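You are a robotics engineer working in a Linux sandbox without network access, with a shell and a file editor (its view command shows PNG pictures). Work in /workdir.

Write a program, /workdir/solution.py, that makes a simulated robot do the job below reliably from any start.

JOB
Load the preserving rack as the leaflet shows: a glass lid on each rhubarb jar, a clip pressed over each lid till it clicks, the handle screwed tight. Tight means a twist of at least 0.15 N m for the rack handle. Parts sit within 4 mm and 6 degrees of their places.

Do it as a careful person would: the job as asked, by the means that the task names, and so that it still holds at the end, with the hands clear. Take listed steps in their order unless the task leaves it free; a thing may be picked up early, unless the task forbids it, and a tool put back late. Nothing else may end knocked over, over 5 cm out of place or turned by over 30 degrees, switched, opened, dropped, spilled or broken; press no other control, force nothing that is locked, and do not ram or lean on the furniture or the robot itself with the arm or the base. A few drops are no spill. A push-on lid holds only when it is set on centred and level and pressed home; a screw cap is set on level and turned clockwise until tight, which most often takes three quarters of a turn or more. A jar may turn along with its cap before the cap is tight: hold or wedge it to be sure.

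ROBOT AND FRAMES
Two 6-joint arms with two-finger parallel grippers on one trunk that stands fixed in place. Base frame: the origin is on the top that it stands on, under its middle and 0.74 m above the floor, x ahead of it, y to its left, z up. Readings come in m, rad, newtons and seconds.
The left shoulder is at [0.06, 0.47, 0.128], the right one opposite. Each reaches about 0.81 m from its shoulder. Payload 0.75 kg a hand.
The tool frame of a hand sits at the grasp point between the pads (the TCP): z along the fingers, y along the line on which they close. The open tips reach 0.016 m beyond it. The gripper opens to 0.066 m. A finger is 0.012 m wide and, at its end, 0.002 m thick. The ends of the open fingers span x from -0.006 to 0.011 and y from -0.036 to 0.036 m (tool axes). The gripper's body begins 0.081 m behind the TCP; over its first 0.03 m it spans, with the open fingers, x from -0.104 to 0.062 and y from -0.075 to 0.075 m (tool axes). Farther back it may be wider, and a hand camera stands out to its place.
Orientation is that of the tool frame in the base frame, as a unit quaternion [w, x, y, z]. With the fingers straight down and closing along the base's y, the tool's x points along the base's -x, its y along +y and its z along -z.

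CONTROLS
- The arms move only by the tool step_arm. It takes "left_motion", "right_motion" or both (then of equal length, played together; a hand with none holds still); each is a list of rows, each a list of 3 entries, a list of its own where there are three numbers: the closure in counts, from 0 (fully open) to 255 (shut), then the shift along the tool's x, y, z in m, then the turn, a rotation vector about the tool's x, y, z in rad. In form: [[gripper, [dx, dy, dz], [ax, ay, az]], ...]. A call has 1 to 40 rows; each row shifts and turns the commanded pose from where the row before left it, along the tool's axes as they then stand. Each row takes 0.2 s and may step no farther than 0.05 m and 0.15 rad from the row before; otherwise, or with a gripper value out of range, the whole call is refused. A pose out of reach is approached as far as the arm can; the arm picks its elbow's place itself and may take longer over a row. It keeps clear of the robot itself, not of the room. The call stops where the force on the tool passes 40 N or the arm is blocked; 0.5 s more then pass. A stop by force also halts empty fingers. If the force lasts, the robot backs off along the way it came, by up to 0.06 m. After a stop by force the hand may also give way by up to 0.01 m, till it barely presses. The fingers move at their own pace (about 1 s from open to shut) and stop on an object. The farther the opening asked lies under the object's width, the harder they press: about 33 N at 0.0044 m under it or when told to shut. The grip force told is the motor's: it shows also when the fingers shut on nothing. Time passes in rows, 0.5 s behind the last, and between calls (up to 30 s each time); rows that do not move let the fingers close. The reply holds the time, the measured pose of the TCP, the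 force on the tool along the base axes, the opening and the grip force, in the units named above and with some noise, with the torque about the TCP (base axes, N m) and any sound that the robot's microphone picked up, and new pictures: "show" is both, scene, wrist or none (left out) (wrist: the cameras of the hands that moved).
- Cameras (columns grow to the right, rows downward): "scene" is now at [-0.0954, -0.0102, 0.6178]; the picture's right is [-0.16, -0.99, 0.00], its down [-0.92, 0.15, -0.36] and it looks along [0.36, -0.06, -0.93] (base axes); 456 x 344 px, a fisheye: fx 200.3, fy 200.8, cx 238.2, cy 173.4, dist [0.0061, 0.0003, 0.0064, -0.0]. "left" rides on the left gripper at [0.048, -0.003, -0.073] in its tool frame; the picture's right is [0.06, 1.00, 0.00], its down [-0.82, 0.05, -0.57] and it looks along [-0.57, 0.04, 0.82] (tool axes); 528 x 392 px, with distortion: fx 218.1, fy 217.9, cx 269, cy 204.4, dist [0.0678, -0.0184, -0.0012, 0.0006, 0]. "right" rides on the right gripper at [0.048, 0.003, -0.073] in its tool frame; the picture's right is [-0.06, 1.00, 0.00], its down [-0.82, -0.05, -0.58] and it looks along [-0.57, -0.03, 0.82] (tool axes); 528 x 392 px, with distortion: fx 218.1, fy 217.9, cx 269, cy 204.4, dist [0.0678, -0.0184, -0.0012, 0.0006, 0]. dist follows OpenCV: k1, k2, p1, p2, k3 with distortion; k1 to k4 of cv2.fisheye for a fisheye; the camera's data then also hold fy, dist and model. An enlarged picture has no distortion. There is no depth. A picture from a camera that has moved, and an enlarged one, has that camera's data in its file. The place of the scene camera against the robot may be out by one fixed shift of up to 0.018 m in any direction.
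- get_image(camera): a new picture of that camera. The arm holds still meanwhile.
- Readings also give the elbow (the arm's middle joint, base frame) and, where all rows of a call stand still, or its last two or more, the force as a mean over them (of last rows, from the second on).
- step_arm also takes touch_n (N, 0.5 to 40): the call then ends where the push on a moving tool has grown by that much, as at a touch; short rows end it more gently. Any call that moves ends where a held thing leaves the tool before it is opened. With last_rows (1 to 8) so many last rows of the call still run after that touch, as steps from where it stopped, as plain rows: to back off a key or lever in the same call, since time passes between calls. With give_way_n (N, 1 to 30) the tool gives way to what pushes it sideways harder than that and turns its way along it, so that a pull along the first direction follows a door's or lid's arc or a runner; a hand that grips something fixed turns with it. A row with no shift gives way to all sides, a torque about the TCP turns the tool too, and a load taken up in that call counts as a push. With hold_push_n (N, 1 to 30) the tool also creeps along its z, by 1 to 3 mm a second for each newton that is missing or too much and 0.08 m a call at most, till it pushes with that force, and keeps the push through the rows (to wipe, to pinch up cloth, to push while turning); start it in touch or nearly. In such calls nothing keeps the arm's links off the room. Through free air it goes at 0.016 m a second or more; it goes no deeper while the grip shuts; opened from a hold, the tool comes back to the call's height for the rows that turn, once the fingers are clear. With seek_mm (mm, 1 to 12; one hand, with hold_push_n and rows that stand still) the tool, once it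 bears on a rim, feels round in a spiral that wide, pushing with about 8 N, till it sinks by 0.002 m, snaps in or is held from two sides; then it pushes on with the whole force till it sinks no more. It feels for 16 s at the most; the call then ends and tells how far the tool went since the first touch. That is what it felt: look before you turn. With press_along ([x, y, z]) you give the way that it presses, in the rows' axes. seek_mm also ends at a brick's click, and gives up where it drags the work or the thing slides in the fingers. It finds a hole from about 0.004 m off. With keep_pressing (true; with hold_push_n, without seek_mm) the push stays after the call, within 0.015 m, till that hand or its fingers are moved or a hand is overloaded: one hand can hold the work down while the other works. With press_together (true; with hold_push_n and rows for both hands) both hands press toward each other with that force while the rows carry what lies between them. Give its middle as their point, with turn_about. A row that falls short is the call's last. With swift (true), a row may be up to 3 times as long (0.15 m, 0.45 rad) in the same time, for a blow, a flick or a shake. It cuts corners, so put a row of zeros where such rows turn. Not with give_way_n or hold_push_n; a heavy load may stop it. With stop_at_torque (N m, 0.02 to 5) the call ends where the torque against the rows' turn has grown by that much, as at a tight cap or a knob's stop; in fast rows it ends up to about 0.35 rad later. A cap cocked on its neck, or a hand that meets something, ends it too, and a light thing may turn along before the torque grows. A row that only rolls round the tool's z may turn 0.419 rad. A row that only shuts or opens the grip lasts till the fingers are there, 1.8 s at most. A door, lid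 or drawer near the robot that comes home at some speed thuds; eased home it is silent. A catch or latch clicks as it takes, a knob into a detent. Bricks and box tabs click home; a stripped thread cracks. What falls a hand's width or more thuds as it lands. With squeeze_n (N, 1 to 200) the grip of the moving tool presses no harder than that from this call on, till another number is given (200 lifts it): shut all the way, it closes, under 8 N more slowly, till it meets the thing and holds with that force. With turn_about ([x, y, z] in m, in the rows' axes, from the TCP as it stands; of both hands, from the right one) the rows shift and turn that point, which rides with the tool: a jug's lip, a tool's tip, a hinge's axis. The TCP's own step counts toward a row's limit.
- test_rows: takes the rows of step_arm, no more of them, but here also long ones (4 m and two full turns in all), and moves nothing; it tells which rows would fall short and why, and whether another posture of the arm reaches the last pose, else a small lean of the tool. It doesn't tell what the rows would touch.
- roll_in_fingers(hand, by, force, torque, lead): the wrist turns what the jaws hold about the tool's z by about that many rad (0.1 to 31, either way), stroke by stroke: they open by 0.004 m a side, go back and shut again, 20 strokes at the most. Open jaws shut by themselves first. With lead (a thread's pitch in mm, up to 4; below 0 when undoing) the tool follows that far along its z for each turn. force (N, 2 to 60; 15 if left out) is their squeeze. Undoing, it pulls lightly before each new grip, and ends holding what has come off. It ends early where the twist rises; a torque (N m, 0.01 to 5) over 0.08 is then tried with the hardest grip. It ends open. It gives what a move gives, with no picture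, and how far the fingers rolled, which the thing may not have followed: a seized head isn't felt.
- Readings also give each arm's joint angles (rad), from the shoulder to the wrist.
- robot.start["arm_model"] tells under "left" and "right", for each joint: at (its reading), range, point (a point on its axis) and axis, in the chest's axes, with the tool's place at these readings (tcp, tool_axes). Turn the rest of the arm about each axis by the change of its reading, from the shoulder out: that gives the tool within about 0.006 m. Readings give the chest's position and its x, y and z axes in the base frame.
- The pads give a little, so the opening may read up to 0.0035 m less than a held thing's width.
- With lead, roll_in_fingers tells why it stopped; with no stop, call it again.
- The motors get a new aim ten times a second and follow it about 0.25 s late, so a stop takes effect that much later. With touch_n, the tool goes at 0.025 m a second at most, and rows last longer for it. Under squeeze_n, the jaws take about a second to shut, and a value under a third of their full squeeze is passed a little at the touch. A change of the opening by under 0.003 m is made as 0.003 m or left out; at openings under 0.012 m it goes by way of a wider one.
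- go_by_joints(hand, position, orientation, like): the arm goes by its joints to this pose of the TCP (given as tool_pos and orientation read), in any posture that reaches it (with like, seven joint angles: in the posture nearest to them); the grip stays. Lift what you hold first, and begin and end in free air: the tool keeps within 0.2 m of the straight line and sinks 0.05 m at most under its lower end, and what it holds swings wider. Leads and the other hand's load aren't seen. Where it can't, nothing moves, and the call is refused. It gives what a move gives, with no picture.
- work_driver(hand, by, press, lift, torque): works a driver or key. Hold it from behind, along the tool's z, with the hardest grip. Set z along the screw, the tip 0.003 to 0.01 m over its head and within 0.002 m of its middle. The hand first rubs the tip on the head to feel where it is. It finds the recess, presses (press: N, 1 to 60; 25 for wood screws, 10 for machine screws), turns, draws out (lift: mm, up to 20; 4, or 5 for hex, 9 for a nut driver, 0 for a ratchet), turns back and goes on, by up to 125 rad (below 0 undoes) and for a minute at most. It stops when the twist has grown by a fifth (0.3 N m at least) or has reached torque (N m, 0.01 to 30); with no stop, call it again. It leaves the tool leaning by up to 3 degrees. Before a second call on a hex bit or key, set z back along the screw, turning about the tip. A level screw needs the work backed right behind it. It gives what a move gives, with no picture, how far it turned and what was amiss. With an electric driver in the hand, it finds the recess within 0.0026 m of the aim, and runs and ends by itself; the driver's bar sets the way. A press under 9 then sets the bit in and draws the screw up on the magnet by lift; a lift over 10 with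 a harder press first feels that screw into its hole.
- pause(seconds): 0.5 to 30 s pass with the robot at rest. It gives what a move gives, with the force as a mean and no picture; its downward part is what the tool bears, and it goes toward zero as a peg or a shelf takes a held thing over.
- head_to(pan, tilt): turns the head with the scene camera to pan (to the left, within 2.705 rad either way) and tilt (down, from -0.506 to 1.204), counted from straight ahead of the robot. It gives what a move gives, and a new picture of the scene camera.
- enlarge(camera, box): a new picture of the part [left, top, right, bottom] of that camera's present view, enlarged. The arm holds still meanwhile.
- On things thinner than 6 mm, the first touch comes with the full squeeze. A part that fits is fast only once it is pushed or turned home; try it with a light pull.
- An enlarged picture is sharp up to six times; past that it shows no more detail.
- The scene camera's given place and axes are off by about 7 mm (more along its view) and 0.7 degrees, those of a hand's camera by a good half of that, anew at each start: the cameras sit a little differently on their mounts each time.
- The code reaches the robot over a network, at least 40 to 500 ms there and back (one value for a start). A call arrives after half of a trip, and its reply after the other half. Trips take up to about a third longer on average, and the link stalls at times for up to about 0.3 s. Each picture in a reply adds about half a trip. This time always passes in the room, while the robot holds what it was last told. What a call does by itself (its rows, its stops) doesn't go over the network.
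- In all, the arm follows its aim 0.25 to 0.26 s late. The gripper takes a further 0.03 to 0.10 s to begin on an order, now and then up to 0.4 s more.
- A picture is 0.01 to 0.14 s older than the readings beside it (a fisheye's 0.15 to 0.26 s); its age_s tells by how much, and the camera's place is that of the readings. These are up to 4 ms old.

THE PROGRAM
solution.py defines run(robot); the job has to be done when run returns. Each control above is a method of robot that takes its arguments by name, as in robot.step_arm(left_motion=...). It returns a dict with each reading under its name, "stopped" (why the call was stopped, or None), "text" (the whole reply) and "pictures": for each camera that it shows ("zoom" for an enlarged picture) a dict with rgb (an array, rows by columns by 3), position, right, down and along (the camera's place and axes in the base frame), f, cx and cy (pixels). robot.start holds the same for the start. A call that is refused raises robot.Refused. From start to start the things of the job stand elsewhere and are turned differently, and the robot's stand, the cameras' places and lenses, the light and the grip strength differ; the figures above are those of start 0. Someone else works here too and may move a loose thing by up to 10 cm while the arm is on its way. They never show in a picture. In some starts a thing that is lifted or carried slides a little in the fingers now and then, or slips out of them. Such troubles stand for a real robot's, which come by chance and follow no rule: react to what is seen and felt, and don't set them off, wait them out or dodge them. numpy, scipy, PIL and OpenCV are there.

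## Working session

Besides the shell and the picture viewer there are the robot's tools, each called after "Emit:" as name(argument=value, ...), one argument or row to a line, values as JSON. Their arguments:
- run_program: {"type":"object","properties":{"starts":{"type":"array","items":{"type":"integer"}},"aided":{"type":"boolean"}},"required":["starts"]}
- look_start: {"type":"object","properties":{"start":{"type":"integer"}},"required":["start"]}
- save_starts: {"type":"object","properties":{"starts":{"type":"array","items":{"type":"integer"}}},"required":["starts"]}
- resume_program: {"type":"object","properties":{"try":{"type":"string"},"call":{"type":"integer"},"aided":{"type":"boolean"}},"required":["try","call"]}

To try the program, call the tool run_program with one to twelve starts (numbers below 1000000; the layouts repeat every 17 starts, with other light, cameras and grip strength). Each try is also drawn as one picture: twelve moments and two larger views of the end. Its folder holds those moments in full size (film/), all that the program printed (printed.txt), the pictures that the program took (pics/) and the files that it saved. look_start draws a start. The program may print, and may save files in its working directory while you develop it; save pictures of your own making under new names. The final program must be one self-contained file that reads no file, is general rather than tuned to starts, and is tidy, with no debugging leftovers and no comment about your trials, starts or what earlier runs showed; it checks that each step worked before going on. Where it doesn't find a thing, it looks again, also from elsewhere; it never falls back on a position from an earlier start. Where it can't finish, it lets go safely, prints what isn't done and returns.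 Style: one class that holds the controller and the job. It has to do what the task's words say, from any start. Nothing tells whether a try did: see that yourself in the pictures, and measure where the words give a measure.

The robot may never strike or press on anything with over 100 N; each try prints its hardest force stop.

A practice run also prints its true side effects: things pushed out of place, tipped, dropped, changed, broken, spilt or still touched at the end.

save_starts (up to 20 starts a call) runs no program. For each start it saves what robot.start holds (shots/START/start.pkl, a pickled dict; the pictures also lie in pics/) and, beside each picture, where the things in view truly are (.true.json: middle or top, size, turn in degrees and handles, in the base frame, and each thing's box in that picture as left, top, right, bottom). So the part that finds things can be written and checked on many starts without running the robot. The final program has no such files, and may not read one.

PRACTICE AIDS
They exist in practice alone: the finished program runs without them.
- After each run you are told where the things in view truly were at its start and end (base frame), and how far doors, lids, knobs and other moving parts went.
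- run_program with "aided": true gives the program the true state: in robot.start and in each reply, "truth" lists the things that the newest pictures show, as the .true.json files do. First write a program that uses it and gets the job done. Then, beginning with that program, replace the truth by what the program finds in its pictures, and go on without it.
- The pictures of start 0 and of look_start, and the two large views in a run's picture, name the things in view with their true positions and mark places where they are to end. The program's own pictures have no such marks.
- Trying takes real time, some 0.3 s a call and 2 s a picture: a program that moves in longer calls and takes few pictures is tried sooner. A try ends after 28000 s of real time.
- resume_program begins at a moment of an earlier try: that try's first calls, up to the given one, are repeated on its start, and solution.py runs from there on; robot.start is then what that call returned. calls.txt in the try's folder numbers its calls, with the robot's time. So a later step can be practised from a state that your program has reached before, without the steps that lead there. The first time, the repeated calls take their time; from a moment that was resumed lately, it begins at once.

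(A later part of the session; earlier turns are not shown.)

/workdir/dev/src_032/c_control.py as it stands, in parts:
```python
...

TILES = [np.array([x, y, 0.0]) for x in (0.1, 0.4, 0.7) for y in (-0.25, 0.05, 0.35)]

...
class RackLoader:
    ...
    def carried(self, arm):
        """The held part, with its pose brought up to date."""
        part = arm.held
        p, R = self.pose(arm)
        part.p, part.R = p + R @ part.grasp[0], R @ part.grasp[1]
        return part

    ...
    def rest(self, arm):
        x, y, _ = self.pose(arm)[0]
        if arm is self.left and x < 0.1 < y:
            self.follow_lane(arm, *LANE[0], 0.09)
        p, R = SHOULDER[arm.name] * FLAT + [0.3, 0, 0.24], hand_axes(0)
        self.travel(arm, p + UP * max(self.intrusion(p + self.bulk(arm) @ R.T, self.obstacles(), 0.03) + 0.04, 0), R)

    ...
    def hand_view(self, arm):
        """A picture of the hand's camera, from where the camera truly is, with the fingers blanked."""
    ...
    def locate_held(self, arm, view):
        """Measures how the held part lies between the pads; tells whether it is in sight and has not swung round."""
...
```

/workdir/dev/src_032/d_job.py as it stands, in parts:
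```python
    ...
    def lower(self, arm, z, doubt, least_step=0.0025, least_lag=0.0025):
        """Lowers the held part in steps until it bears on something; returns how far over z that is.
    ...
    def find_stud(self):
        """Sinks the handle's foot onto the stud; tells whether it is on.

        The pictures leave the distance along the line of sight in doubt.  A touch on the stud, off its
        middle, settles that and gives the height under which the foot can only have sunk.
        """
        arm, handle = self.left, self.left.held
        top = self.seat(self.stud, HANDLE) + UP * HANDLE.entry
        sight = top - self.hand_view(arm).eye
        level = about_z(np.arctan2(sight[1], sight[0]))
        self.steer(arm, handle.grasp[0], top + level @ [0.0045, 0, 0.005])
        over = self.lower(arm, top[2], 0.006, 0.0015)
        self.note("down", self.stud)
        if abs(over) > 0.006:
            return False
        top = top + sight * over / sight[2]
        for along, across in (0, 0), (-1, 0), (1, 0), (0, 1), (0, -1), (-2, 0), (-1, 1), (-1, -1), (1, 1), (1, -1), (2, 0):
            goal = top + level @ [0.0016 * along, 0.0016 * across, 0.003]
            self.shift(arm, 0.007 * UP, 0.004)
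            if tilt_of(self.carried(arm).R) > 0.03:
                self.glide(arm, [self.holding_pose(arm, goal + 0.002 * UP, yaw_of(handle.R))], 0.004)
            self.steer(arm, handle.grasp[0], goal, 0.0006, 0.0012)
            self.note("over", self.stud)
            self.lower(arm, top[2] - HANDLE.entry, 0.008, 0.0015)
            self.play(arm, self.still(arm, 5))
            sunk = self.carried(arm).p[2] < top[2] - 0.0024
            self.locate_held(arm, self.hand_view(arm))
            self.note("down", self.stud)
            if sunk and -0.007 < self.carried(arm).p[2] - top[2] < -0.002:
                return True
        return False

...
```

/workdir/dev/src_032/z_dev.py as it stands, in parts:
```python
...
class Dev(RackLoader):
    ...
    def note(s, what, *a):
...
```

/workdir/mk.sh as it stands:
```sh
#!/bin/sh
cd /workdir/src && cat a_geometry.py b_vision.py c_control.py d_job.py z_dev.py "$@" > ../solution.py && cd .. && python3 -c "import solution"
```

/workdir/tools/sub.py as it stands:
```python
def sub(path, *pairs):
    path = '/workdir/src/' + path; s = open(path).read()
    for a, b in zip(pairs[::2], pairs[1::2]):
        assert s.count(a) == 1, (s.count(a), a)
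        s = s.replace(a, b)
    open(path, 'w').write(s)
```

```bash
cd /workdir; cat > tools/stud.py <<'E'
import sys,glob,re
for b in sys.argv[1:]:
  for d in sorted(glob.glob('/workdir/runs/%s_*'%b)):
    try: L=open(d+'/notes.txt').read().split('\n')
    except: continue
    out=[];low=None;tr=None;on=False
    for l in L:
        if ' over handle' in l: on=True
        if not on: continue
        if ' lowered' in l: low=l.split()[-1]
        if ' TRUE' in l: m=re.findall(r'foot (-?[\d.]+)',l); tr=m[0] if m else '?'
        if ' down handle' in l:
            v=re.search(r'\[(.*?)\]',l).group(1).split()
            out.append('(%s,%s z%s T%s)'%(v[0],v[1],v[2],tr))
        if 'DONE setting' in l: out.append('OK');break
        if 'TROUBLE' in l: out.append('TR')
    if out: print(d.split('/')[-1],' '.join(out))
E
python3 tools/stud.py 025 026 029 030 031 032
```

```text
025_start50 (5.6,-3. z6.7 T0.025) (-3.9,-0.9 z2.9 T0.02) OK
025_start58 (4.8,-4.3 z5.4 T0.025) (-0.6,2.3 z0.5 T0.02) OK
025_start60 (5.8,-5.6 z4.9 T0.025) (2.,-1.8 z0.1 T0.02) OK
025_start63 (3.4,-2.6 z6.3 T0.025) (-2.3,1.5 z1.4 T0.02) OK
025_start64 (5.1,-7. z4.6 T0.025) (-1.4,2.8 z4.5 T0.025) (-3.2,3.3 z0.1 T0.02) OK
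025_start68 (3.5,-4.3 z4.7 T0.024) (-4.1,4.9 z5.5 T0.024) (-0.7,0.6 z4.8 T0.024) (2.7,-3.2 z4.7 T0.023) (1.9,-0.2 z5. T0.023) (-2.6,-1.7 z5. T0.023) (-5.5,5.8 z-0.2 T0.02) OK
025_start72 (3.3,-5.1 z5.9 T0.025) (-1.1,0.4 z1.1 T0.02) OK
025_start73 (4.4,-4.6 z4.8 T0.025) (-2.8,1.7 z0.3 T0.02) OK
026_start57 (6.,-2.2 z4.6 T0.025) (-2.4,2. z0. T0.02) OK
026_start76 (2.4,-6. z7.8 T0.025) (-2.2,3.3 z2.9 T0.02) OK
029_start110 (2.9,-4.6 z-2.6 T0.015) (2.1,-5.2 z6.9 T0.025) (-1.9,2.7 z2.2 T0.02) OK
029_start113 (3.6,-5.6 z4.9 T0.025) (-1.2,1.4 z-0.1 T0.02) OK
029_start117 (6.,-5. z6.8 T0.025) (-2.6,3.3 z7. T0.024) (-2.4,1.1 z1.9 T0.02) OK
029_start121 (3.7,-6.2 z6.4 T0.025) (-1.5,3.1 z1.6 T0.02) OK
029_start65 (6.3,-5.8 z5.1 T0.025) (-0.3,-1.3 z0.3 T0.02) OK
029_start67 (7.8,-2.9 z4.1 T0.025) (-1.9,0.8 z-0.5 T0.02) OK
029_start78 (2.4,-4.1 z-2.7 T0.015) (2.9,-5.3 z5.6 T0.025) (-1.8,1.4 z1.4 T0.02) OK
029_start81 (3.4,-6.6 z4.8 T0.025) (-1.9,0.6 z0.3 T0.02) OK
029_start82 (6.1,-4.2 z4.7 T0.025) (0.1,-1.7 z5.8 T0.025) (-3.,2.6 z0.9 T0.02) OK
030_start134 (6.9,-4.2 z5.2 T0.025) (-1.4,0.9 z0.4 T0.02) OK
030_start77 (4.7,-2.8 z5.9 T0.025) (-1.1,0.8 z1.2 T0.02) OK
030_start80 (4.6,-6.1 z5.3 T0.025) (-0.,2.2 z6.2 T0.024) (-3.8,2.9 z1.4 T0.02) OK
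030_start89 (3.4,-6. z7.1 T0.025) (-2.5,2.8 z1.6 T0.02) OK
030_start98 (6.,-7.3 z6. T0.025) (-2.9,3.9 z1.7 T0.02) OK
031_start102 (2.9,-5. z5. T0.025) (-3.2,2.9 z0.7 T0.02) OK
031_start105 (5.6,-2.4 z6.1 T0.025) (-2.7,1.4 z1.4 T0.02) OK
031_start112 (4.4,-6.7 z6.7 T0.025) (-2.6,2.6 z2.4 T0.02) OK
031_start71 (8.1,-4.6 z6.7 T0.025) (-4.4,0.6 z7. T0.025) (-3.1,1.5 z2. T0.02) OK
031_start77 (7.1,-4.2 z6.4 T0.025) (-3.4,0.9 z6.3 T0.025) (-0.9,1.1 z4.2 T0.023) (1.3,-2.3 z5.4 T0.025) (-2.6,3.1 z1. T0.02) OK
031_start88 (7.8,-4. z5.4 T0.025) (-2.2,1.3 z0.4 T0.02) OK
031_start90 (4.7,-7.2 z5.7 T0.025) (-1.3,1.2 z1.2 T0.02) OK
031_start91 (7.1,-2.8 z5.3 T0.025) (-3.6,0.3 z6.4 T0.024) (-3.4,1.1 z1.7 T0.02) OK
031_start94 (5.5,-4.1 z4.5 T0.025) (-0.8,-2.2 z4.9 T0.025) (-3.5,1.5 z5.3 T0.024) (0.3,0.6 z-0.9 T0.02) OK
031_start97 (6.7,-5.1 z6. T0.025) (-2.3,2.5 z2. T0.02) OK
032_start107 (2.3,-5.5 z7.1 T0.027) (0.4,-0.3 z4.7 T0.025) (0.3,1.5 z5. T0.025) (1.8,-3.1 z4.5 T0.025) TR TR TR TR
032_start108 (5.3,-2.4 z4.8 T0.025) (0.4,-1.5 z5.2 T0.024) (-4.2,2.7 z0.2 T0.02) OK
032_start111 (5.2,-3. z5.9 T0.025) (-1.4,-0.2 z1. T0.02) OK
032_start114 (3.9,-4.9 z6. T0.025) (-3.6,2.9 z1.3 T0.02) OK
032_start115 (3.2,-5.6 z5.1 T0.025) (-2.6,3.1 z1. T0.02) OK
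032_start116 (6.5,-3.6 z6.5 T0.025) (-3.3,0.9 z1.6 T0.02) OK
032_start119 (3.3,-4.1 z5.7 T0.025) (2.9,-2.5 z5.5 T0.024) (-5.1,5.2 z5.9 T0.024) (-3.,1.2 z0.8 T0.02) OK
032_start122 (5.5,-2. z5.4 T0.025) (-3.5,2.2 z4.2 T0.023) (0.3,-0.8 z5.2 T0.025) (1.7,-1.6 z5. T0.025) (2.9,-1.5 z5. T0.024) (0.5,-1.9 z4.7 T0.025) (-3.3,1. z4. T0.024) (1.3,2.4 z-0.6 T0.02) OK
032_start123 (5.,-5.3 z5.5 T0.025) (-2.8,2.1 z3.3 T0.022) OK
```

```bash
cd /workdir; cat > tools/stud2.py <<'E'
import sys,glob,re,numpy as np
np.set_printoptions(precision=1,suppress=True,linewidth=200)
B=np.array([[.64,-.77],[.77,.64]])
rows=[];fin=[]
for b in sys.argv[1:]:
  for d in sorted(glob.glob('/workdir/runs/%s_*'%b)):
    try: L=open(d+'/notes.txt').read().split('\n')
    except: continue
    T=[];ov=None;low=None;ok=False
    for l in L:
        v=re.search(r'\[(.*?)\]',l)
        if ' over handle' in l: ov=np.array(v.group(1).split(),float)
        if ' lowered' in l: low=float(l.split()[-1])
        if ' down handle' in l: T.append((ov,np.array(v.group(1).split(),float),low))
        if 'DONE setting' in l: ok=True;break
    if not ok or len(T)<2: continue
    if T[0][1][2]<0: T=T[1:]
    s=T[-1][1]; fin.append(np.r_[B@s[:2],T[0][1][2],B@(T[1][0]-s)[:2], T[-1][2]])
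    for i,(o,dn,lo) in enumerate(T[1:]): rows.append((i==len(T)-2,*(B@(o-s)[:2]),*(B@(dn-o)[:2])))
R=np.array(rows);F=np.array(fin)
print('final mean',F.mean(0),'sd',F.std(0)); print(np.corrcoef(F[:,0],F[:,2])[0,1], np.polyfit(F[:,2],F[:,0],1))
print('succ',R[R[:,0]==1].mean(0),R[R[:,0]==1].std(0));print('fail',R[R[:,0]==0].mean(0),R[R[:,0]==0].std(0))
print('succ', R[R[:,0]==1][:,1:3].T); print('fail',R[R[:,0]==0][:,1:].T); print('lowered',np.sort(F[:,-1]))
E
python3 tools/stud2.py 025 026 029 030 031 032
```

```text
final mean [-2.8 -0.6  5.6  2.1  0.5 -0.7] sd [1.7 1.  0.8 1.9 1.  0.9]
-0.10813575649311814 [-0.2 -1.5]
succ [ 1.   1.7  0.5 -1.7 -0.5] [0.  1.6 0.8 1.6 0.8]
fail [ 0.   3.  -0.4 -0.1 -0.4] [0.  3.2 1.8 2.5 1. ]
succ [[ 0.4  2.  -3.6  2.   2.2  4.4  0.6  2.8  2.4  2.   2.4  2.3 -0.7  2.5 -1.1  1.6  1.   1.   2.6  1.3  0.7  2.6  2.6  3.8  3.7 -0.   2.   1.4  2.9  1.3  1.   1.2  1.3  2.2  2.7  0.5  3.9  3.6  2.1
   3.4 -2.2  2.9]
 [ 3.3 -0.9 -0.5  0.7  0.6  0.4  0.4  0.7  0.2 -0.5  0.5  0.7 -0.1 -0.6  1.2  0.9  0.5  1.2  0.2 -0.  -0.4  0.3  0.5  0.1  1.2  0.1  0.4  0.3  1.2  1.8  0.9  0.7 -0.7  0.4  1.1  1.1  0.5  0.7  1.6
   0.5 -0.6  1.1]]
fail [[ 4.3  6.8  6.   9.3  6.6  7.6  0.7  3.8  5.9  2.3  2.9  1.8  6.3  2.4 -0.2 -2.   6.   3.1  0.3  0.3 -2.4  2.2  1.5  0.8 -2.3]
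 [ 0.   0.6  0.3 -0.1  2.2 -1.4  0.6  0.1  2.   0.6 -0.4 -0.8 -0.8  1.3 -0.7 -0.3  0.8  2.4  1.7 -3.1 -3.  -1.9 -1.  -4.6 -4.1]
 [-2.8 -5.2  1.1  2.9  2.7  0.  -2.5  1.5 -2.9 -2.4 -1.8  0.8  0.3 -1.9  1.6 -1.2  0.2  3.5 -4.8 -3.2  4.2  1.2  2.5  2.   0.5]
 [ 1.  -0.1  0.   0.6 -0.3 -1.2  0.6 -0.5  0.4 -2.1 -1.7  0.9  0.4 -2.  -2.  -2.   0.1 -0.2 -0.7 -0.7  0.2 -0.3 -0.3  1.2 -0.4]]
lowered [-2.1 -1.7 -1.4 -1.3 -1.2 -1.2 -1.1 -1.1 -1.1 -1.  -1.  -0.9 -0.9 -0.9 -0.9 -0.9 -0.9 -0.9 -0.8 -0.8 -0.8 -0.7 -0.7 -0.7 -0.7 -0.7 -0.7 -0.6 -0.6 -0.6 -0.6 -0.6 -0.6 -0.6 -0.6 -0.5 -0.5 -0.3 -0.2
  0.   0.5  4.4]
```

```bash
cd /workdir/src; python3 - <<'E'
import sys
sys.path.insert(0,'../tools')
from sub import sub
sub('d_job.py',
'''        The pictures leave the distance along the line of sight in doubt.  A touch on the stud, off its
        middle, settles that and gives the height under which the foot can only have sunk.
''','''        The pictures leave the height in doubt, so it first touches the stud off its middle.  It is on
        when it gets well under the height at which the misses mostly come to rest.
''',
'''top + level @ [0.0045, 0, 0.005])
        over = self.lower(arm, top[2], 0.006, 0.0015)
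''','''top + level @ [0.003, 0, 0.005])
        over = self.lower(arm, top[2], 0.006, 0.0015, 0.004)
''',
'''        for along, across in (0, 0), (-1, 0), (1, 0), (0, 1), (0, -1), (-2, 0), (-1, 1), (-1, -1), (1, 1), (1, -1), (2, 0):
''','''        rests = [top[2]]
        for along, across in STUD_SEARCH:
''',
'''            sunk = self.carried(arm).p[2] < top[2] - 0.0024
            self.locate_held(arm, self.hand_view(arm))
            self.note("down", self.stud)
            if sunk and -0.007 < self.carried(arm).p[2] - top[2] < -0.002:
                return True
''','''            rim, felt = sorted(rests)[len(rests) // 2], self.carried(arm).p[2]
            self.locate_held(arm, self.hand_view(arm))
            self.note("down", self.stud)
            rests.append(self.carried(arm).p[2])
            if felt < rim - 0.0024 and 0.0033 < rim - rests[-1] < 0.0075:
                return True
''')
sub('c_control.py','''TILES = [''','''# Where the handle's foot feels for the stud, in steps of 1.6 mm along and across the camera's line of sight.
STUD_SEARCH = [(-1, 0), (-2, 0), (0, 0), (-1, 1), (-1, -1), (-3, 0), (1, 0), (0, 1), (0, -1), (-2, 1), (-2, -1)]

TILES = [''')
E
cat a_geometry.py b_vision.py; cat ../mk.sh mk.sh 2>/dev/null; cat t5.py t6.py
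```

```text
"""Loads the preserving rack: four jars, a glass lid and a spring clip on each, and the screwed handle.

Parts are found by fitting edge models to the pictures.  The arms are soft and their readings are
skewed, so every grasp and every placing is steered by the hand's own camera.
"""
from contextlib import suppress
from functools import partial
from itertools import product
from types import SimpleNamespace

import cv2
import numpy as np
from scipy.spatial.transform import Rotation

UP = np.array([0.0, 0.0, 1.0])
FLAT = np.array([1.0, 1.0, 0.0])
OPEN, SHUT = 0, 255
FULL_OPENING = 0.066


# ---------------------------------------------------------------- geometry

def unit(v):
    return v / (np.linalg.norm(v, axis=-1, keepdims=True) + 1e-12)


def norm(v):
    return np.linalg.norm(v, axis=-1)


def turn(vector):
    return Rotation.from_rotvec(vector).as_matrix()


def turn_of(matrix):
    return Rotation.from_matrix(matrix).as_rotvec()


def about_y(angle):
    c, s = np.cos(angle), np.sin(angle)
    return np.array([[c, 0, s], [0, 1, 0], [-s, 0, c]])


def about_z(angle):
    c, s = np.cos(angle), np.sin(angle)
    return np.array([[c, -s, 0], [s, c, 0], [0, 0, 1]])


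def wrap(angle, period=2 * np.pi):
    return (angle + period / 2) % period - period / 2


def yaw_of(R):
    return np.arctan2(R[1, 0] - R[0, 1], R[0, 0] + R[1, 1])


def tilt_of(R):
    return np.arccos(np.clip(R[2, 2], -1, 1))


def hand_axes(heading, lean=0.0):
    """Fingers down, leaning by `lean` toward `heading`, with the camera on the side behind."""
    return about_z(heading) @ about_y(np.pi - lean)


def heading_of(R):
    return np.arctan2(-R[0, 1], R[1, 1])


def between(start, end, step, angle_step):
    """Poses from just after `start` up to `end`, no farther apart than the given steps."""
    (p0, R0), (p1, R1) = start, end
    spin = turn_of(R0.T @ R1)
    count = max(1, int(np.ceil(max(norm(p1 - p0) / step, norm(spin) / angle_step))))
    return [(p0 + (p1 - p0) * i / count, R0 @ turn(spin * i / count)) for i in range(1, count + 1)]


# ---------------------------------------------------------------- the arms

SHOULDER = {"left": np.array([0.06, 0.47, 0.128]), "right": np.array([0.06, -0.47, 0.128])}
UPPER_ARM, FOREARM, HAND = np.array([0.05955, 0.0, 0.3]), 0.3, 0.1997
WRIST_REACH = 0.583
JOINT_RANGE = np.array([[-3.0, -1.75, 0.1, -2.3, 0.22, -2.9], [3.0, 1.18, 2.75, 2.3, 2.05, 2.9]])


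def bearing(hand, p):
    return np.arctan2(p[1] - SHOULDER[hand][1], p[0] - SHOULDER[hand][0])


def chain(hand, q):
    """Place and axis of each joint, and the pose of the tool."""
    R = about_z(q[0])
    axes = [UP, R[:, 1], R[:, 1]]
    R = R @ about_y(q[1])
    elbow = SHOULDER[hand] + R @ UPPER_ARM
    R = R @ about_y(q[2])
    wrist = elbow + R[:, 2] * FOREARM
    R = R @ about_z(q[3])
    axes += [R[:, 2], R[:, 1]]
    R = R @ about_y(q[4]) @ about_z(q[5])
    places = [SHOULDER[hand], SHOULDER[hand], elbow, wrist, wrist, wrist]
    return np.array(places), np.array(axes + [R[:, 2]]), (wrist + R[:, 2] * HAND, R)


def joints_for(hand, p, R, near=None):
    wrist = p - R[:, 2] * HAND - SHOULDER[hand]
    upper, kink = norm(UPPER_ARM), np.arctan2(UPPER_ARM[0], UPPER_ARM[2])
    bend = np.arccos(np.clip((wrist @ wrist - upper ** 2 - FOREARM ** 2) / (2 * upper * FOREARM), -1, 0.99))
    rise = np.arctan2(norm(wrist[:2]), wrist[2]) - np.arctan2(FOREARM * np.sin(bend), upper + FOREARM * np.cos(bend))
    waist = np.arctan2(wrist[1], wrist[0])
    M = (about_z(waist) @ about_y(rise + bend)).T @ R
    q = np.array([waist, rise - kink, bend + kink, np.arctan2(M[1, 2], M[0, 2]),
                  np.arccos(np.clip(M[2, 2], -1, 1)), np.arctan2(M[2, 1], -M[2, 0])])
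    if near is None:
        return q
    flipped = q * [1, 1, 1, 1, -1, 1] + [0, 0, 0, np.pi, 0, np.pi]
    return min((near + wrap(option - near) for option in (q, flipped)), key=lambda option: np.abs(option - near).sum())


def in_reach(hand, p, R, slack=0.0):
    """Whether the pose leaves the joints some room; the more the hand leans, the straighter the elbow may be."""
    q = joints_for(hand, p, R)
    stretch = norm(p - R[:, 2] * HAND - SHOULDER[hand]) - 0.016 * norm(R[:2, 2])
    return stretch < WRIST_REACH + slack and np.all(q > JOINT_RANGE[0]) and np.all(q < JOINT_RANGE[1])


def joint_lag(hand, q):
    """How far each soft joint sags under the arm's weight, and how far friction makes it trail."""
    places, axes, (tool, _) = chain(hand, q)

    def lever(point, joint):
        return axes[joint] @ np.cross(UP, point - places[joint])

    elbow, wrist = places[2], places[3]
    shoulder_load = (0.9 * lever(elbow, 1) + lever(wrist, 1) + 0.5 * lever(tool, 1)) / 2.4
    elbow_load = (lever(wrist, 2) + 0.5 * lever(tool, 2)) / 1.5
    sag = -np.array([0, 60 * shoulder_load, 22 * elbow_load, 40 * lever(tool, 3), 30 * lever(tool, 4), 0])
    play = np.array([2.5, 8 + 31 * abs(shoulder_load), 7, 2, 3.5, 2.5])
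    return sag / 1000, play / 1000


def gripper_points(opening):
    """Points on the outside of the gripper, in tool axes."""
    points = []
    for side in (-1, 1):
        for back in np.linspace(0, 0.09, 7):
            y = side * (opening / 2 + 0.002 + 0.4 * back)
            points += [[0.008 + 0.2 * back, y, 0.016 - back], [-0.004 - 0.35 * back, y, 0.016 - back]]
        points.append([0.062, side * 0.018, -0.066])
    points += [[x, y, z] for x in np.linspace(-0.104, 0.062, 7) for y in np.linspace(-0.075, 0.075, 6) for z in (-0.081, -0.12)]
    return np.array(points)


# ---------------------------------------------------------------- edge models
# An edge list has a row for each sample: point, tangent, cue and weight.  RED edges have the
# redder side, DARK edges the darker side, on the tangent's left as the camera sees it.

ANY, RED, DARK = 0, 1, 2
CUE, WEIGHT = 6, 7


def edge_list(points, tangents, cue, weight):
    n = len(points)
    return np.column_stack([points, np.broadcast_to(tangents, (n, 3)), np.full(n, cue), np.full(n, weight)])


def segment(a, b, cue=ANY, n=8, weight=1.0):
    a, b = np.array(a, float), np.array(b, float)
    return edge_list(a + (np.arange(n)[:, None] + 0.5) / n * (b - a), unit(b - a), cue, weight)


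def ring(radius, z, cue=ANY, n=40, weight=1.0, way=1):
    angle = np.arange(n) * 2 * np.pi / n
    c, s = np.cos(angle), np.sin(angle)
    return edge_list(np.c_[radius * c, radius * s, np.full(n, z)], way * np.c_[-s, c, 0 * c], cue, weight)


def flanks(radius, z0, z1, eye, cue=ANY, n=8, weight=1.0):
    """The two straight outlines of an upright cylinder."""
    distance, toward = norm(eye[:2]), np.arctan2(eye[1], eye[0])
    aside = np.arccos(min(1, radius / distance))
    lines = []
    for angle, heights in ((toward + aside, (z0, z1)), (toward - aside, (z1, z0))):
        ends = [[radius * np.cos(angle), radius * np.sin(angle), z] for z in heights]
        lines.append(segment(*ends, cue, n, weight * (distance > radius)))
    return np.vstack(lines)


def block_outline(centre, half, rounding, eye, cue):
    half, eye = half - rounding, eye - centre
    lines = []
    for k in range(3):
        i, j = (k + 1) % 3, (k + 2) % 3
        for si, sj in ((-1, -1), (-1, 1), (1, -1), (1, 1)):
            if (si * eye[i] > half[i]) != (sj * eye[j] > half[j]):
                middle, along = np.zeros(3), np.eye(3)[k]
                middle[i], middle[j] = si * half[i], sj * half[j]
                outward = unit(np.cross(along, eye - middle))
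                way = np.sign(outward @ middle)
                middle += centre + way * outward * rounding
                lines.append(segment(middle - way * along * half[k], middle + way * along * half[k], cue, 8))
    return np.vstack(lines)


def weighted(edges, factor):
    edges[:, WEIGHT] *= factor
    return edges


def near_side(edges, eye):
    return ((eye[:2] - edges[:, :2]) * edges[:, :2]).sum(1) > 0


def near_half(edges, eye):
    return edges[near_side(edges, eye)]


def far_half(edges, eye):
    return edges[~near_side(edges, eye)]


def radius_seen_at(edges, eye, z):
    """How far from the axis the lines of sight through the edges pass the height z."""
    return norm(eye[:2] + (edges[:, :2] - eye[:2]) * (z - eye[2]) / (edges[:, 2:3] - eye[2] + 1e-9))


def behind_box(points, eye, centre, half):
    sight = eye - points + 1e-12
    a, b = (centre - half - points) / sight, (centre + half - points) / sight
    return np.maximum(np.minimum(a, b).max(1), 0) < np.minimum(np.maximum(a, b).min(1), 1)


def behind_cylinder(points, eye, radius, z0, z1):
    sight = eye - points + 1e-12
    t0, t1 = np.sort(np.clip([(z0 - points[:, 2]) / sight[:, 2], (z1 - points[:, 2]) / sight[:, 2]], 0, 1), axis=0)
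    t = np.clip(-(points[:, :2] * sight[:, :2]).sum(1) / (sight[:, :2] ** 2).sum(1), t0, t1)
    return (t1 > t0) & (norm(points[:, :2] + t[:, None] * sight[:, :2]) < radius)


def jar_outline(eye):
    mouth, fruit, top = ring(0.0241, 0.075, RED), ring(0.0236, 0.0641, RED), ring(0.028, 0.075)
    mouth[radius_seen_at(mouth, eye, 0.0641) > 0.0236, CUE:] = ANY, 0.5
    return np.vstack([mouth, fruit[radius_seen_at(fruit, eye, 0.075) < 0.0241],
                      weighted(top, 1 - 0.6 * near_side(top, eye)), near_half(ring(0.028, 0.0669), eye),
                      near_half(ring(0.0251, 0.0059, RED, weight=0.5), eye),
                      near_half(ring(0.0276, 0.001, weight=0.5), eye),
                      flanks(0.0251, 0.008, 0.052, eye, RED, weight=0.5), flanks(0.0276, 0.004, 0.052, eye, weight=0.5)])


def lid_outline(eye):
    rubber = ring(0.028, 0.0085, RED)
    rubber[near_side(rubber, eye), 2] -= 0.0024
    return np.vstack([rubber, ring(0.0226, 0.0085, RED, way=-1), far_half(ring(0.0275, 0.018, weight=0.5), eye)])


CLIP_BLOCK = np.array([0, 0, 0.0336]), np.array([0.0097, 0.0067, 0.0064])


def clip_outline(eye):
    x, y, z = 0.0295, 0.0092, 0.0272
    front = y * np.sign(eye[1])
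    steel = np.vstack([line for side in (-1, 1) for line in (
        segment([-x, side * y, z], [x, side * y, z], n=16), segment([side * x, -y, z], [side * x, y, z], n=6),
        segment([side * x, front, 0.025], [side * x, front, 0.007], n=6, weight=0.5))])
    centre, half = CLIP_BLOCK
    return np.vstack([block_outline(centre, half, 0.0015, eye, RED),
                      steel[~behind_box(steel[:, :3], eye, centre, half + 0.001 * FLAT)]])


CUPS = np.array([[0.045, 0.045, 0], [-0.045, 0.045, 0], [-0.045, -0.045, 0], [0.045, -0.045, 0]])
CUP_FLOOR, CUP_RIM = 0.007, 0.027


def rack_outline(eye):
    lines = [ring(0.009, 0.0155, n=12)]
    for k, cup in enumerate(CUPS):
        for line in ring(0.0314, CUP_RIM, n=32), near_half(ring(0.0314, CUP_FLOOR, n=24, weight=0.4), eye - cup):
            line[:, :3] += cup
            lines.append(line)
        R = about_z(k * np.pi / 2)
        z = 0 if R[:, 0] @ eye > 0.0834 else CUP_FLOOR
        lines.append(segment(R @ [0.0834, -0.06, z], R @ [0.0834, 0.06, z], n=16))
    edges = np.vstack(lines)
    for cup in CUPS:
        points = edges[:, :3] - cup
        edges = edges[(norm(points[:, :2]) < 0.032) | ~behind_cylinder(points, eye - cup, 0.033, 0, CUP_RIM)]
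    return edges


def handle_outline(eye):
    shaft = np.vstack([flanks(0.0047, 0.036, 0.106, eye, n=12), flanks(0.0078, 0.001, 0.028, eye, n=6),
                       near_half(ring(0.0075, 0.0, n=16), eye)])
    shoulder = far_half(ring(0.0157, 0.1354, n=24), eye)
    return np.vstack([shaft[~behind_cylinder(shaft[:, :3], eye, 0.0165, 0.114, 0.141)],
                      flanks(0.0157, 0.1144, 0.1354, eye), near_half(ring(0.0157, 0.1144, n=24), eye),
                      ring(0.0118, 0.141, n=20), shoulder[radius_seen_at(shoulder, eye, 0.141) > 0.0133]])


def holder_outline(eye):
    top = ring(0.018, 0.04, RED, n=28)
    top[near_side(top, eye), CUE:] = ANY, 0.4
    return np.vstack([top, ring(0.0093, 0.04, DARK, n=16), flanks(0.018, 0.002, 0.038, eye, RED, n=6),
                      near_half(ring(0.018, 0, RED, n=28), eye)])


RIDGE = np.array([0, 0.056, 0.263])


def leaflet_outline(eye):
    """A leaning card on a flat foot, both paler than the table."""
    face = np.array([[-0.21, -0.093, 0.005], RIDGE - [0.21, 0, 0], RIDGE + [0.21, 0, 0], [0.21, -0.093, 0.005]])
    foot = np.array([[-0.21, -0.096, 0.002], [-0.21, 0.096, 0.002], [0.21, 0.096, 0.002], [0.21, -0.096, 0.002]])
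    face = face[::1 if np.cross(face[3] - face[0], face[1] - face[0]) @ (eye - face[0]) > 0 else -1]
    sides = list(zip(face, np.roll(face, -1, 0)))
    low = np.vstack([segment(a, b, DARK, n) for a, b, n in zip(foot, foot[1:], (10, 20, 10))])
    free = np.any([(low[:, :3] - eye) @ np.cross(a - eye, b - eye) < 0 for a, b in sides], axis=0)
    return np.vstack([segment(a, b, DARK, int(60 * norm(b - a))) for a, b in sides] + [low[free]])


def finger_outline(opening):
    lines = []
    for side in (-1, 1):
        front, rear = np.array([0.0075, side * opening / 2, 0.016]), np.array([-0.0025, side * opening / 2, 0.016])
        outer = front + [0, side * 0.002, 0]
        for a, b in ((outer + np.array([0.216, side * 0.397, -1]) * 0.025, outer),
                     (0.9 * front + 0.1 * rear, 0.1 * front + 0.9 * rear),
                     (rear, rear + np.array([-0.353, side * 0.095, -1]) * 0.03)):
            lines.append(segment(*((a, b)[::side]), DARK, 10))
    return np.vstack(lines)


def kind(name, outline, solids, **more):
    """`solids` are upright cylinders (x, y, radius, foot, top) that enclose the part."""
    return SimpleNamespace(name=name, outline=outline, solids=np.array(solids), height=max(s[4] for s in solids), **more)


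# sure: the quality of a fit that shows it is there; mark: the height that pictures fix best;
# grip: the height that the pads take; depth: where on the pads, beyond the TCP; width: between the pads;
# lean: the most with which it is put in its place; seat: the height of its foot on the rack;
# entry: how far it slides down onto that seat.
JAR = kind("jar", jar_outline, [[0, 0, 0.029, 0, 0.074]],
           sure=0.36, mark=0.072, grip=0.06, depth=0.0, width=0.056, lean=0.36, seat=0.007, entry=0.02)
LID = kind("lid", lid_outline, [[0, 0, 0.029, 0.004, 0.018]],
           sure=0.36, mark=0.0085, grip=0.0135, depth=0.01, width=0.056, lean=0.36, seat=0.076, entry=0.006)
CLIP = kind("clip", clip_outline, [[x, 0, 0.012, 0, 0.028] for x in (-0.023, -0.008, 0.008, 0.023)] + [[0, 0, 0.012, 0.027, 0.04]],
            sure=0.3, mark=0.03, grip=0.0355, depth=0.01, width=0.019, lean=0.22, seat=0.068, entry=0.026)
HANDLE = kind("handle", handle_outline, [[0, 0, 0.006, 0, 0.107], [0, 0, 0.017, 0.107, 0.141]],
              sure=0.2, mark=0.125, grip=0.124, depth=0.0, width=0.031, lean=np.inf, seat=0.02, entry=0.004)
RACK = kind("rack", rack_outline, [[x, y, 0.033, 0, CUP_RIM] for x, y, _ in CUPS])
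LEAFLET = kind("leaflet", leaflet_outline, [[x, y, 0.04, 0, top] for x in np.linspace(-0.18, 0.18, 7)
                                            for y, top in ((-0.06, 0.1), (-0.01, 0.2), (0.056, 0.265))], width=0.003)
HOLDER = kind("holder", holder_outline, [[0, 0, 0.018, 0, 0.04]])
BOARD = 0.009


def new_part(of_kind, p, yaw=0.0):
    return SimpleNamespace(kind=of_kind, p=np.array(p, float), R=about_z(yaw))


def without(parts, unwanted):
    return [part for part in parts if not any(part is other for other in unwanted)]


def moved(edges, p, R):
    return np.column_stack([edges[:, :3] @ R.T + p, edges[:, 3:6] @ R.T, edges[:, CUE:]])


def copied(part, pivot, shift, spin):
    return SimpleNamespace(kind=part.kind, p=pivot + shift + spin @ (part.p - pivot), R=spin @ part.R)


def adopt(parts, copies):
    for part, copy in zip(parts, copies):
        part.p, part.R = copy.p, copy.R


def posed(parts, shift, angle=0.0):
    """Copies of the parts, turned about the first of them and shifted."""
    return [copied(part, parts[0].p, shift, about_z(angle)) for part in parts]


def visible_edges(eye, parts, others):
    """The edges of the parts that none of the others hides from the eye."""
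    found = []
    for part in parts:
        edges = moved(part.kind.outline(part.R.T @ (eye - part.p)), part.p, part.R)
        for other in others:
            if other is not part and norm(np.cross(other.p - eye, unit(part.p - eye))) < 0.25:
                points, from_eye = (edges[:, :3] - other.p) @ other.R, (eye - other.p) @ other.R
                for x, y, *cylinder in other.kind.solids:
                    edges[behind_cylinder(points - [x, y, 0], from_eye - [x, y, 0], *cylinder), WEIGHT] = 0
        found.append(edges[edges[:, WEIGHT] > 0])
    return np.vstack(found)


# ---------------------------------------------------------------- pictures

def make_view(picture, by_hand=False):
    rgb = np.asarray(picture["rgb"])
    return SimpleNamespace(rgb=rgb, log=np.log(rgb.astype(np.float32) + 12), slopes={}, by_hand=by_hand,
                           eye=np.array(picture["position"], float),
                           axes=np.array([picture["right"], picture["down"], picture["along"]], float),
                           f=np.array([picture["f"], picture.get("fy", picture["f"])]),
                           centre=np.array([picture["cx"], picture["cy"]]), dist=picture.get("dist"),
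                           fisheye=picture.get("model") == "fisheye", hidden=np.zeros(rgb.shape[:2], np.uint8))


def project(view, points):
    seen = (points - view.eye) @ view.axes.T
    xy, z, k = seen[..., :2], seen[..., 2:], view.dist
    r = norm(xy)[..., None] + 1e-12
    if view.fisheye:
        angle = np.arctan2(r, z)
        xy = xy * angle * np.polyval([*k[::-1], 1], angle ** 2) / r
    else:
        xy = xy / np.maximum(z, 0.2 * r)
        if k is not None:
            r2 = np.minimum((xy ** 2).sum(-1, keepdims=True), 3)
            skewed = np.array([k[3], k[2]])
            xy = xy * (1 + k[0] * r2 + k[1] * r2 ** 2 + 2 * (xy @ skewed)[..., None]) + r2 * skewed
    return xy * view.f + view.centre


def edge_pixels(view, points, tangents):
    """Where edge points lie in the picture, their normals there, and which of them are in sight."""
    pixels = project(view, points)
    along = unit(project(view, points + tangents * 1e-4) - pixels)
    limit = np.array(view.hidden.shape[::-1]) - 3
    index = np.clip(pixels, 0, limit).astype(int)
    sight = np.all((pixels > 2) & (pixels < limit), -1) & (view.hidden[index[..., 1], index[..., 0]] == 0)
    return pixels, along[..., ::-1] * [1, -1], sight


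def edge_response(view, pixels, normals, cue, blur):
    """The contrast across supposed edges, and a score from -1 to 1 for how like an edge they are."""
    if blur not in view.slopes:
        smooth = cv2.GaussianBlur(view.log, (0, 0), blur) * np.float32(np.hypot(blur, 1) / 8)
        view.slopes[blur] = [cv2.Sobel(smooth, cv2.CV_32F, *order) for order in ((1, 0), (0, 1))]
    gx, gy = [cv2.remap(slope, pixels.astype(np.float32), None, cv2.INTER_LINEAR) for slope in view.slopes[blur]]
    nx, ny = normals[..., :1], normals[..., 1:]

    def contrast(slope):
        red, light = slope[..., 0] - slope[..., 1], slope.mean(-1)
        return np.where(cue == ANY, np.hypot(light, red), np.where(cue == RED, 1.5 * red, -light))

    across, along = contrast(gx * nx + gy * ny), np.abs(contrast(gy * nx - gx * ny))
    return across, (across - along * (cue == ANY)) / (np.hypot(across, along) + np.where(cue == DARK, 0.06, 0.02))


def grid(half, step, heights=(0.0,)):
    ticks = np.arange(-round(half / step), round(half / step) + 1) * step
    return np.array([[x, y, z] for x in ticks for y in ticks for z in heights])


def shift_scores(view, edges, shifts, blur=2.0):
    """How well the picture shows the edges under each of the shifts."""
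    scores = []
    for some in np.array_split(shifts, 1 + len(shifts) * len(edges) // 200000):
        pixels, normals, sight = edge_pixels(view, edges[:, :3] + some[:, None], edges[:, 3:6])
        weight = sight * edges[:, WEIGHT]
        score = edge_response(view, pixels, normals, edges[:, CUE], blur)[1]
        scores.append((score * weight).sum(1) / (0.7 * weight.sum(1) + 0.3 * edges[:, WEIGHT].sum()))
    return np.concatenate(scores)


def peaks(shifts, scores, count, apart):
    """The indices of the best scores whose shifts lie apart from each other."""
    scores, found = scores.copy(), []
    for _ in range(count):
        if scores.max() > -np.inf:
            found.append(scores.argmax())
            scores[norm(shifts[:, :2] - shifts[found[-1], :2]) < apart] = -np.inf
    return found


def nearest_edges(view, pixels, normals, cue, reach):
    """The offset along each normal to the likeliest edge in the picture, and how sure that is."""
    offsets = np.arange(-int(2.5 * reach + 2), int(2.5 * reach + 2) + 1.0)
    strength, score = edge_response(view, pixels + offsets[:, None, None] * normals, normals, cue, 1.0)
    peak = (strength[1:-1] > strength[:-2]) & (strength[1:-1] >= strength[2:])
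    sure = peak * np.maximum(score[1:-1], 0) ** 2 * np.exp(-0.5 * (offsets[1:-1, None] / reach) ** 2)
    best, each = sure.argmax(0), np.arange(len(pixels))
    a, b, c = strength[best, each], strength[best + 1, each], strength[best + 2, each]
    return offsets[best + 1] + np.clip(0.5 * (a - c) / (a - 2 * b + c - 1e-9), -0.5, 0.5), sure[best, each]


# How far from its supposed place an edge is sought, in pixels, round by round.
REACHES = 5, 4, 3, 3, 2, 2, 1.5, 1.5, 1, 1
FAR_REACHES = 10, 10, 8, 8, 6, 6, 5, 4, *REACHES


def track(view, edges, pivot, spread, shift=(0, 0, 0), axes=np.eye(3), reaches=REACHES):
    """Fits the edges to the picture as a rigid body.

    `spread` is the expected size of its shift and of its turn about the pivot, along `axes`.
    Returns the shift, the turn and the share of the edges in sight that were met.
    """
    if len(edges) < 10:
        return np.array(shift, float), np.eye(3), 0.0
    scale = np.kron(np.eye(2), axes) * spread
    state = np.linalg.solve(scale, np.r_[shift, 0, 0, 0])
    for reach in reaches:
        motion = scale @ state
        spin = turn(motion[3:])
        arms = (edges[:, :3] - pivot) @ spin.T
        points = pivot + motion[:3] + arms
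        pixels, normals, sight = edge_pixels(view, points, edges[:, 3:6] @ spin.T)
        push = np.stack([((project(view, points + d * 1e-5) - pixels) * normals).sum(1) * 1e5 for d in np.eye(3)], 1)
        jacobian = np.hstack([push, np.cross(arms, push)]) @ scale
        offsets, sure = nearest_edges(view, pixels, normals, edges[:, CUE], reach)
        weight = sight * edges[:, WEIGHT]
        firm = jacobian.T * (sure * weight / (reach ** 2 + 2))
        state = state + np.linalg.solve(firm @ jacobian + np.eye(6), firm @ offsets - state)
    motion = scale @ state
    return motion[:3], turn(motion[3:]), (sure * weight).sum() / (weight.sum() + 8)


def sightings(view, parts, shifts, angles=(0.0,), others=(), count=3):
    """The likeliest places of the parts, as one upright body: pairs of quality and posed copies, best first."""
    distance, step = norm(view.eye - parts[0].p), np.diff(np.unique(shifts[:, 0]))[0]
    blur = np.clip(round(0.4 * step * view.f[0] / distance), 1.5, 4)
    tiles, scores = np.round(shifts[:, :2] / (0.5 * distance)), np.zeros((len(angles), len(shifts)))
    for tile in np.unique(tiles, axis=0):
        inside = np.all(tiles == tile, axis=1)
        middle = shifts[inside].mean(0)
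        for k, angle in enumerate(angles):
            body = posed(parts, middle, angle)
            edges = visible_edges(view.eye, body, body)
            scores[k, inside] = shift_scores(view, edges[::1 + len(edges) // 120], shifts[inside] - middle, blur)
    found = []
    for k in peaks(shifts, scores.max(0), count, max(0.02, 2.5 * step)):
        body = posed(parts, shifts[k], angles[scores[:, k].argmax()])
        edges = visible_edges(view.eye, body, body + list(others))
        shift, spin, quality = track(view, edges, body[0].p, [step, step, 0.004, 0.01, 0.01, 0.1])
        found.append((quality, posed(body, shift, yaw_of(spin))))
    return sorted(found, key=lambda pair: -pair[0])


def best_of(pairs):
    return max(pairs, key=lambda pair: pair[0])


def spot_leaflet(view, middle, shifts, angles):
    """The likeliest pose of the leaflet, which may stand tipped back, with its quality."""
    found = []
    for tip in 0, -0.17:
        guess = SimpleNamespace(kind=LEAFLET, p=middle * FLAT + 0.015 * UP, R=turn([tip, 0, 0]))
        for _, (leaflet,) in sightings(view, [guess], shifts, angles, count=4):
            for _ in range(3):
                shift, spin, quality = track(view, visible_edges(view.eye, [leaflet], []), leaflet.p,
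                                             [0.02] * 3 + [0.07, 0.03, 0.05], axes=leaflet.R)
                leaflet.p, leaflet.R = leaflet.p + shift, spin @ leaflet.R
            found.append((quality, leaflet))
    return best_of(found)
#!/bin/sh
cd /workdir/src && cat a_geometry.py b_vision.py c_control.py d_job.py z_dev.py "$@" > ../solution.py && cd .. && python3 -c "import solution"
def run(robot):
    s = Dev(robot)
    try: s.run()
    finally: s.save()
def run(robot):
    s = Dev(robot); s.restore(BLOB)
    try: s.attempt(partial(s.load, CLIP), s.take_stock)
    finally: s.save()
```

```bash
cd /workdir; ./mk.sh t5.py && cp -r src dev/src_033
```

```text
(no output)
```

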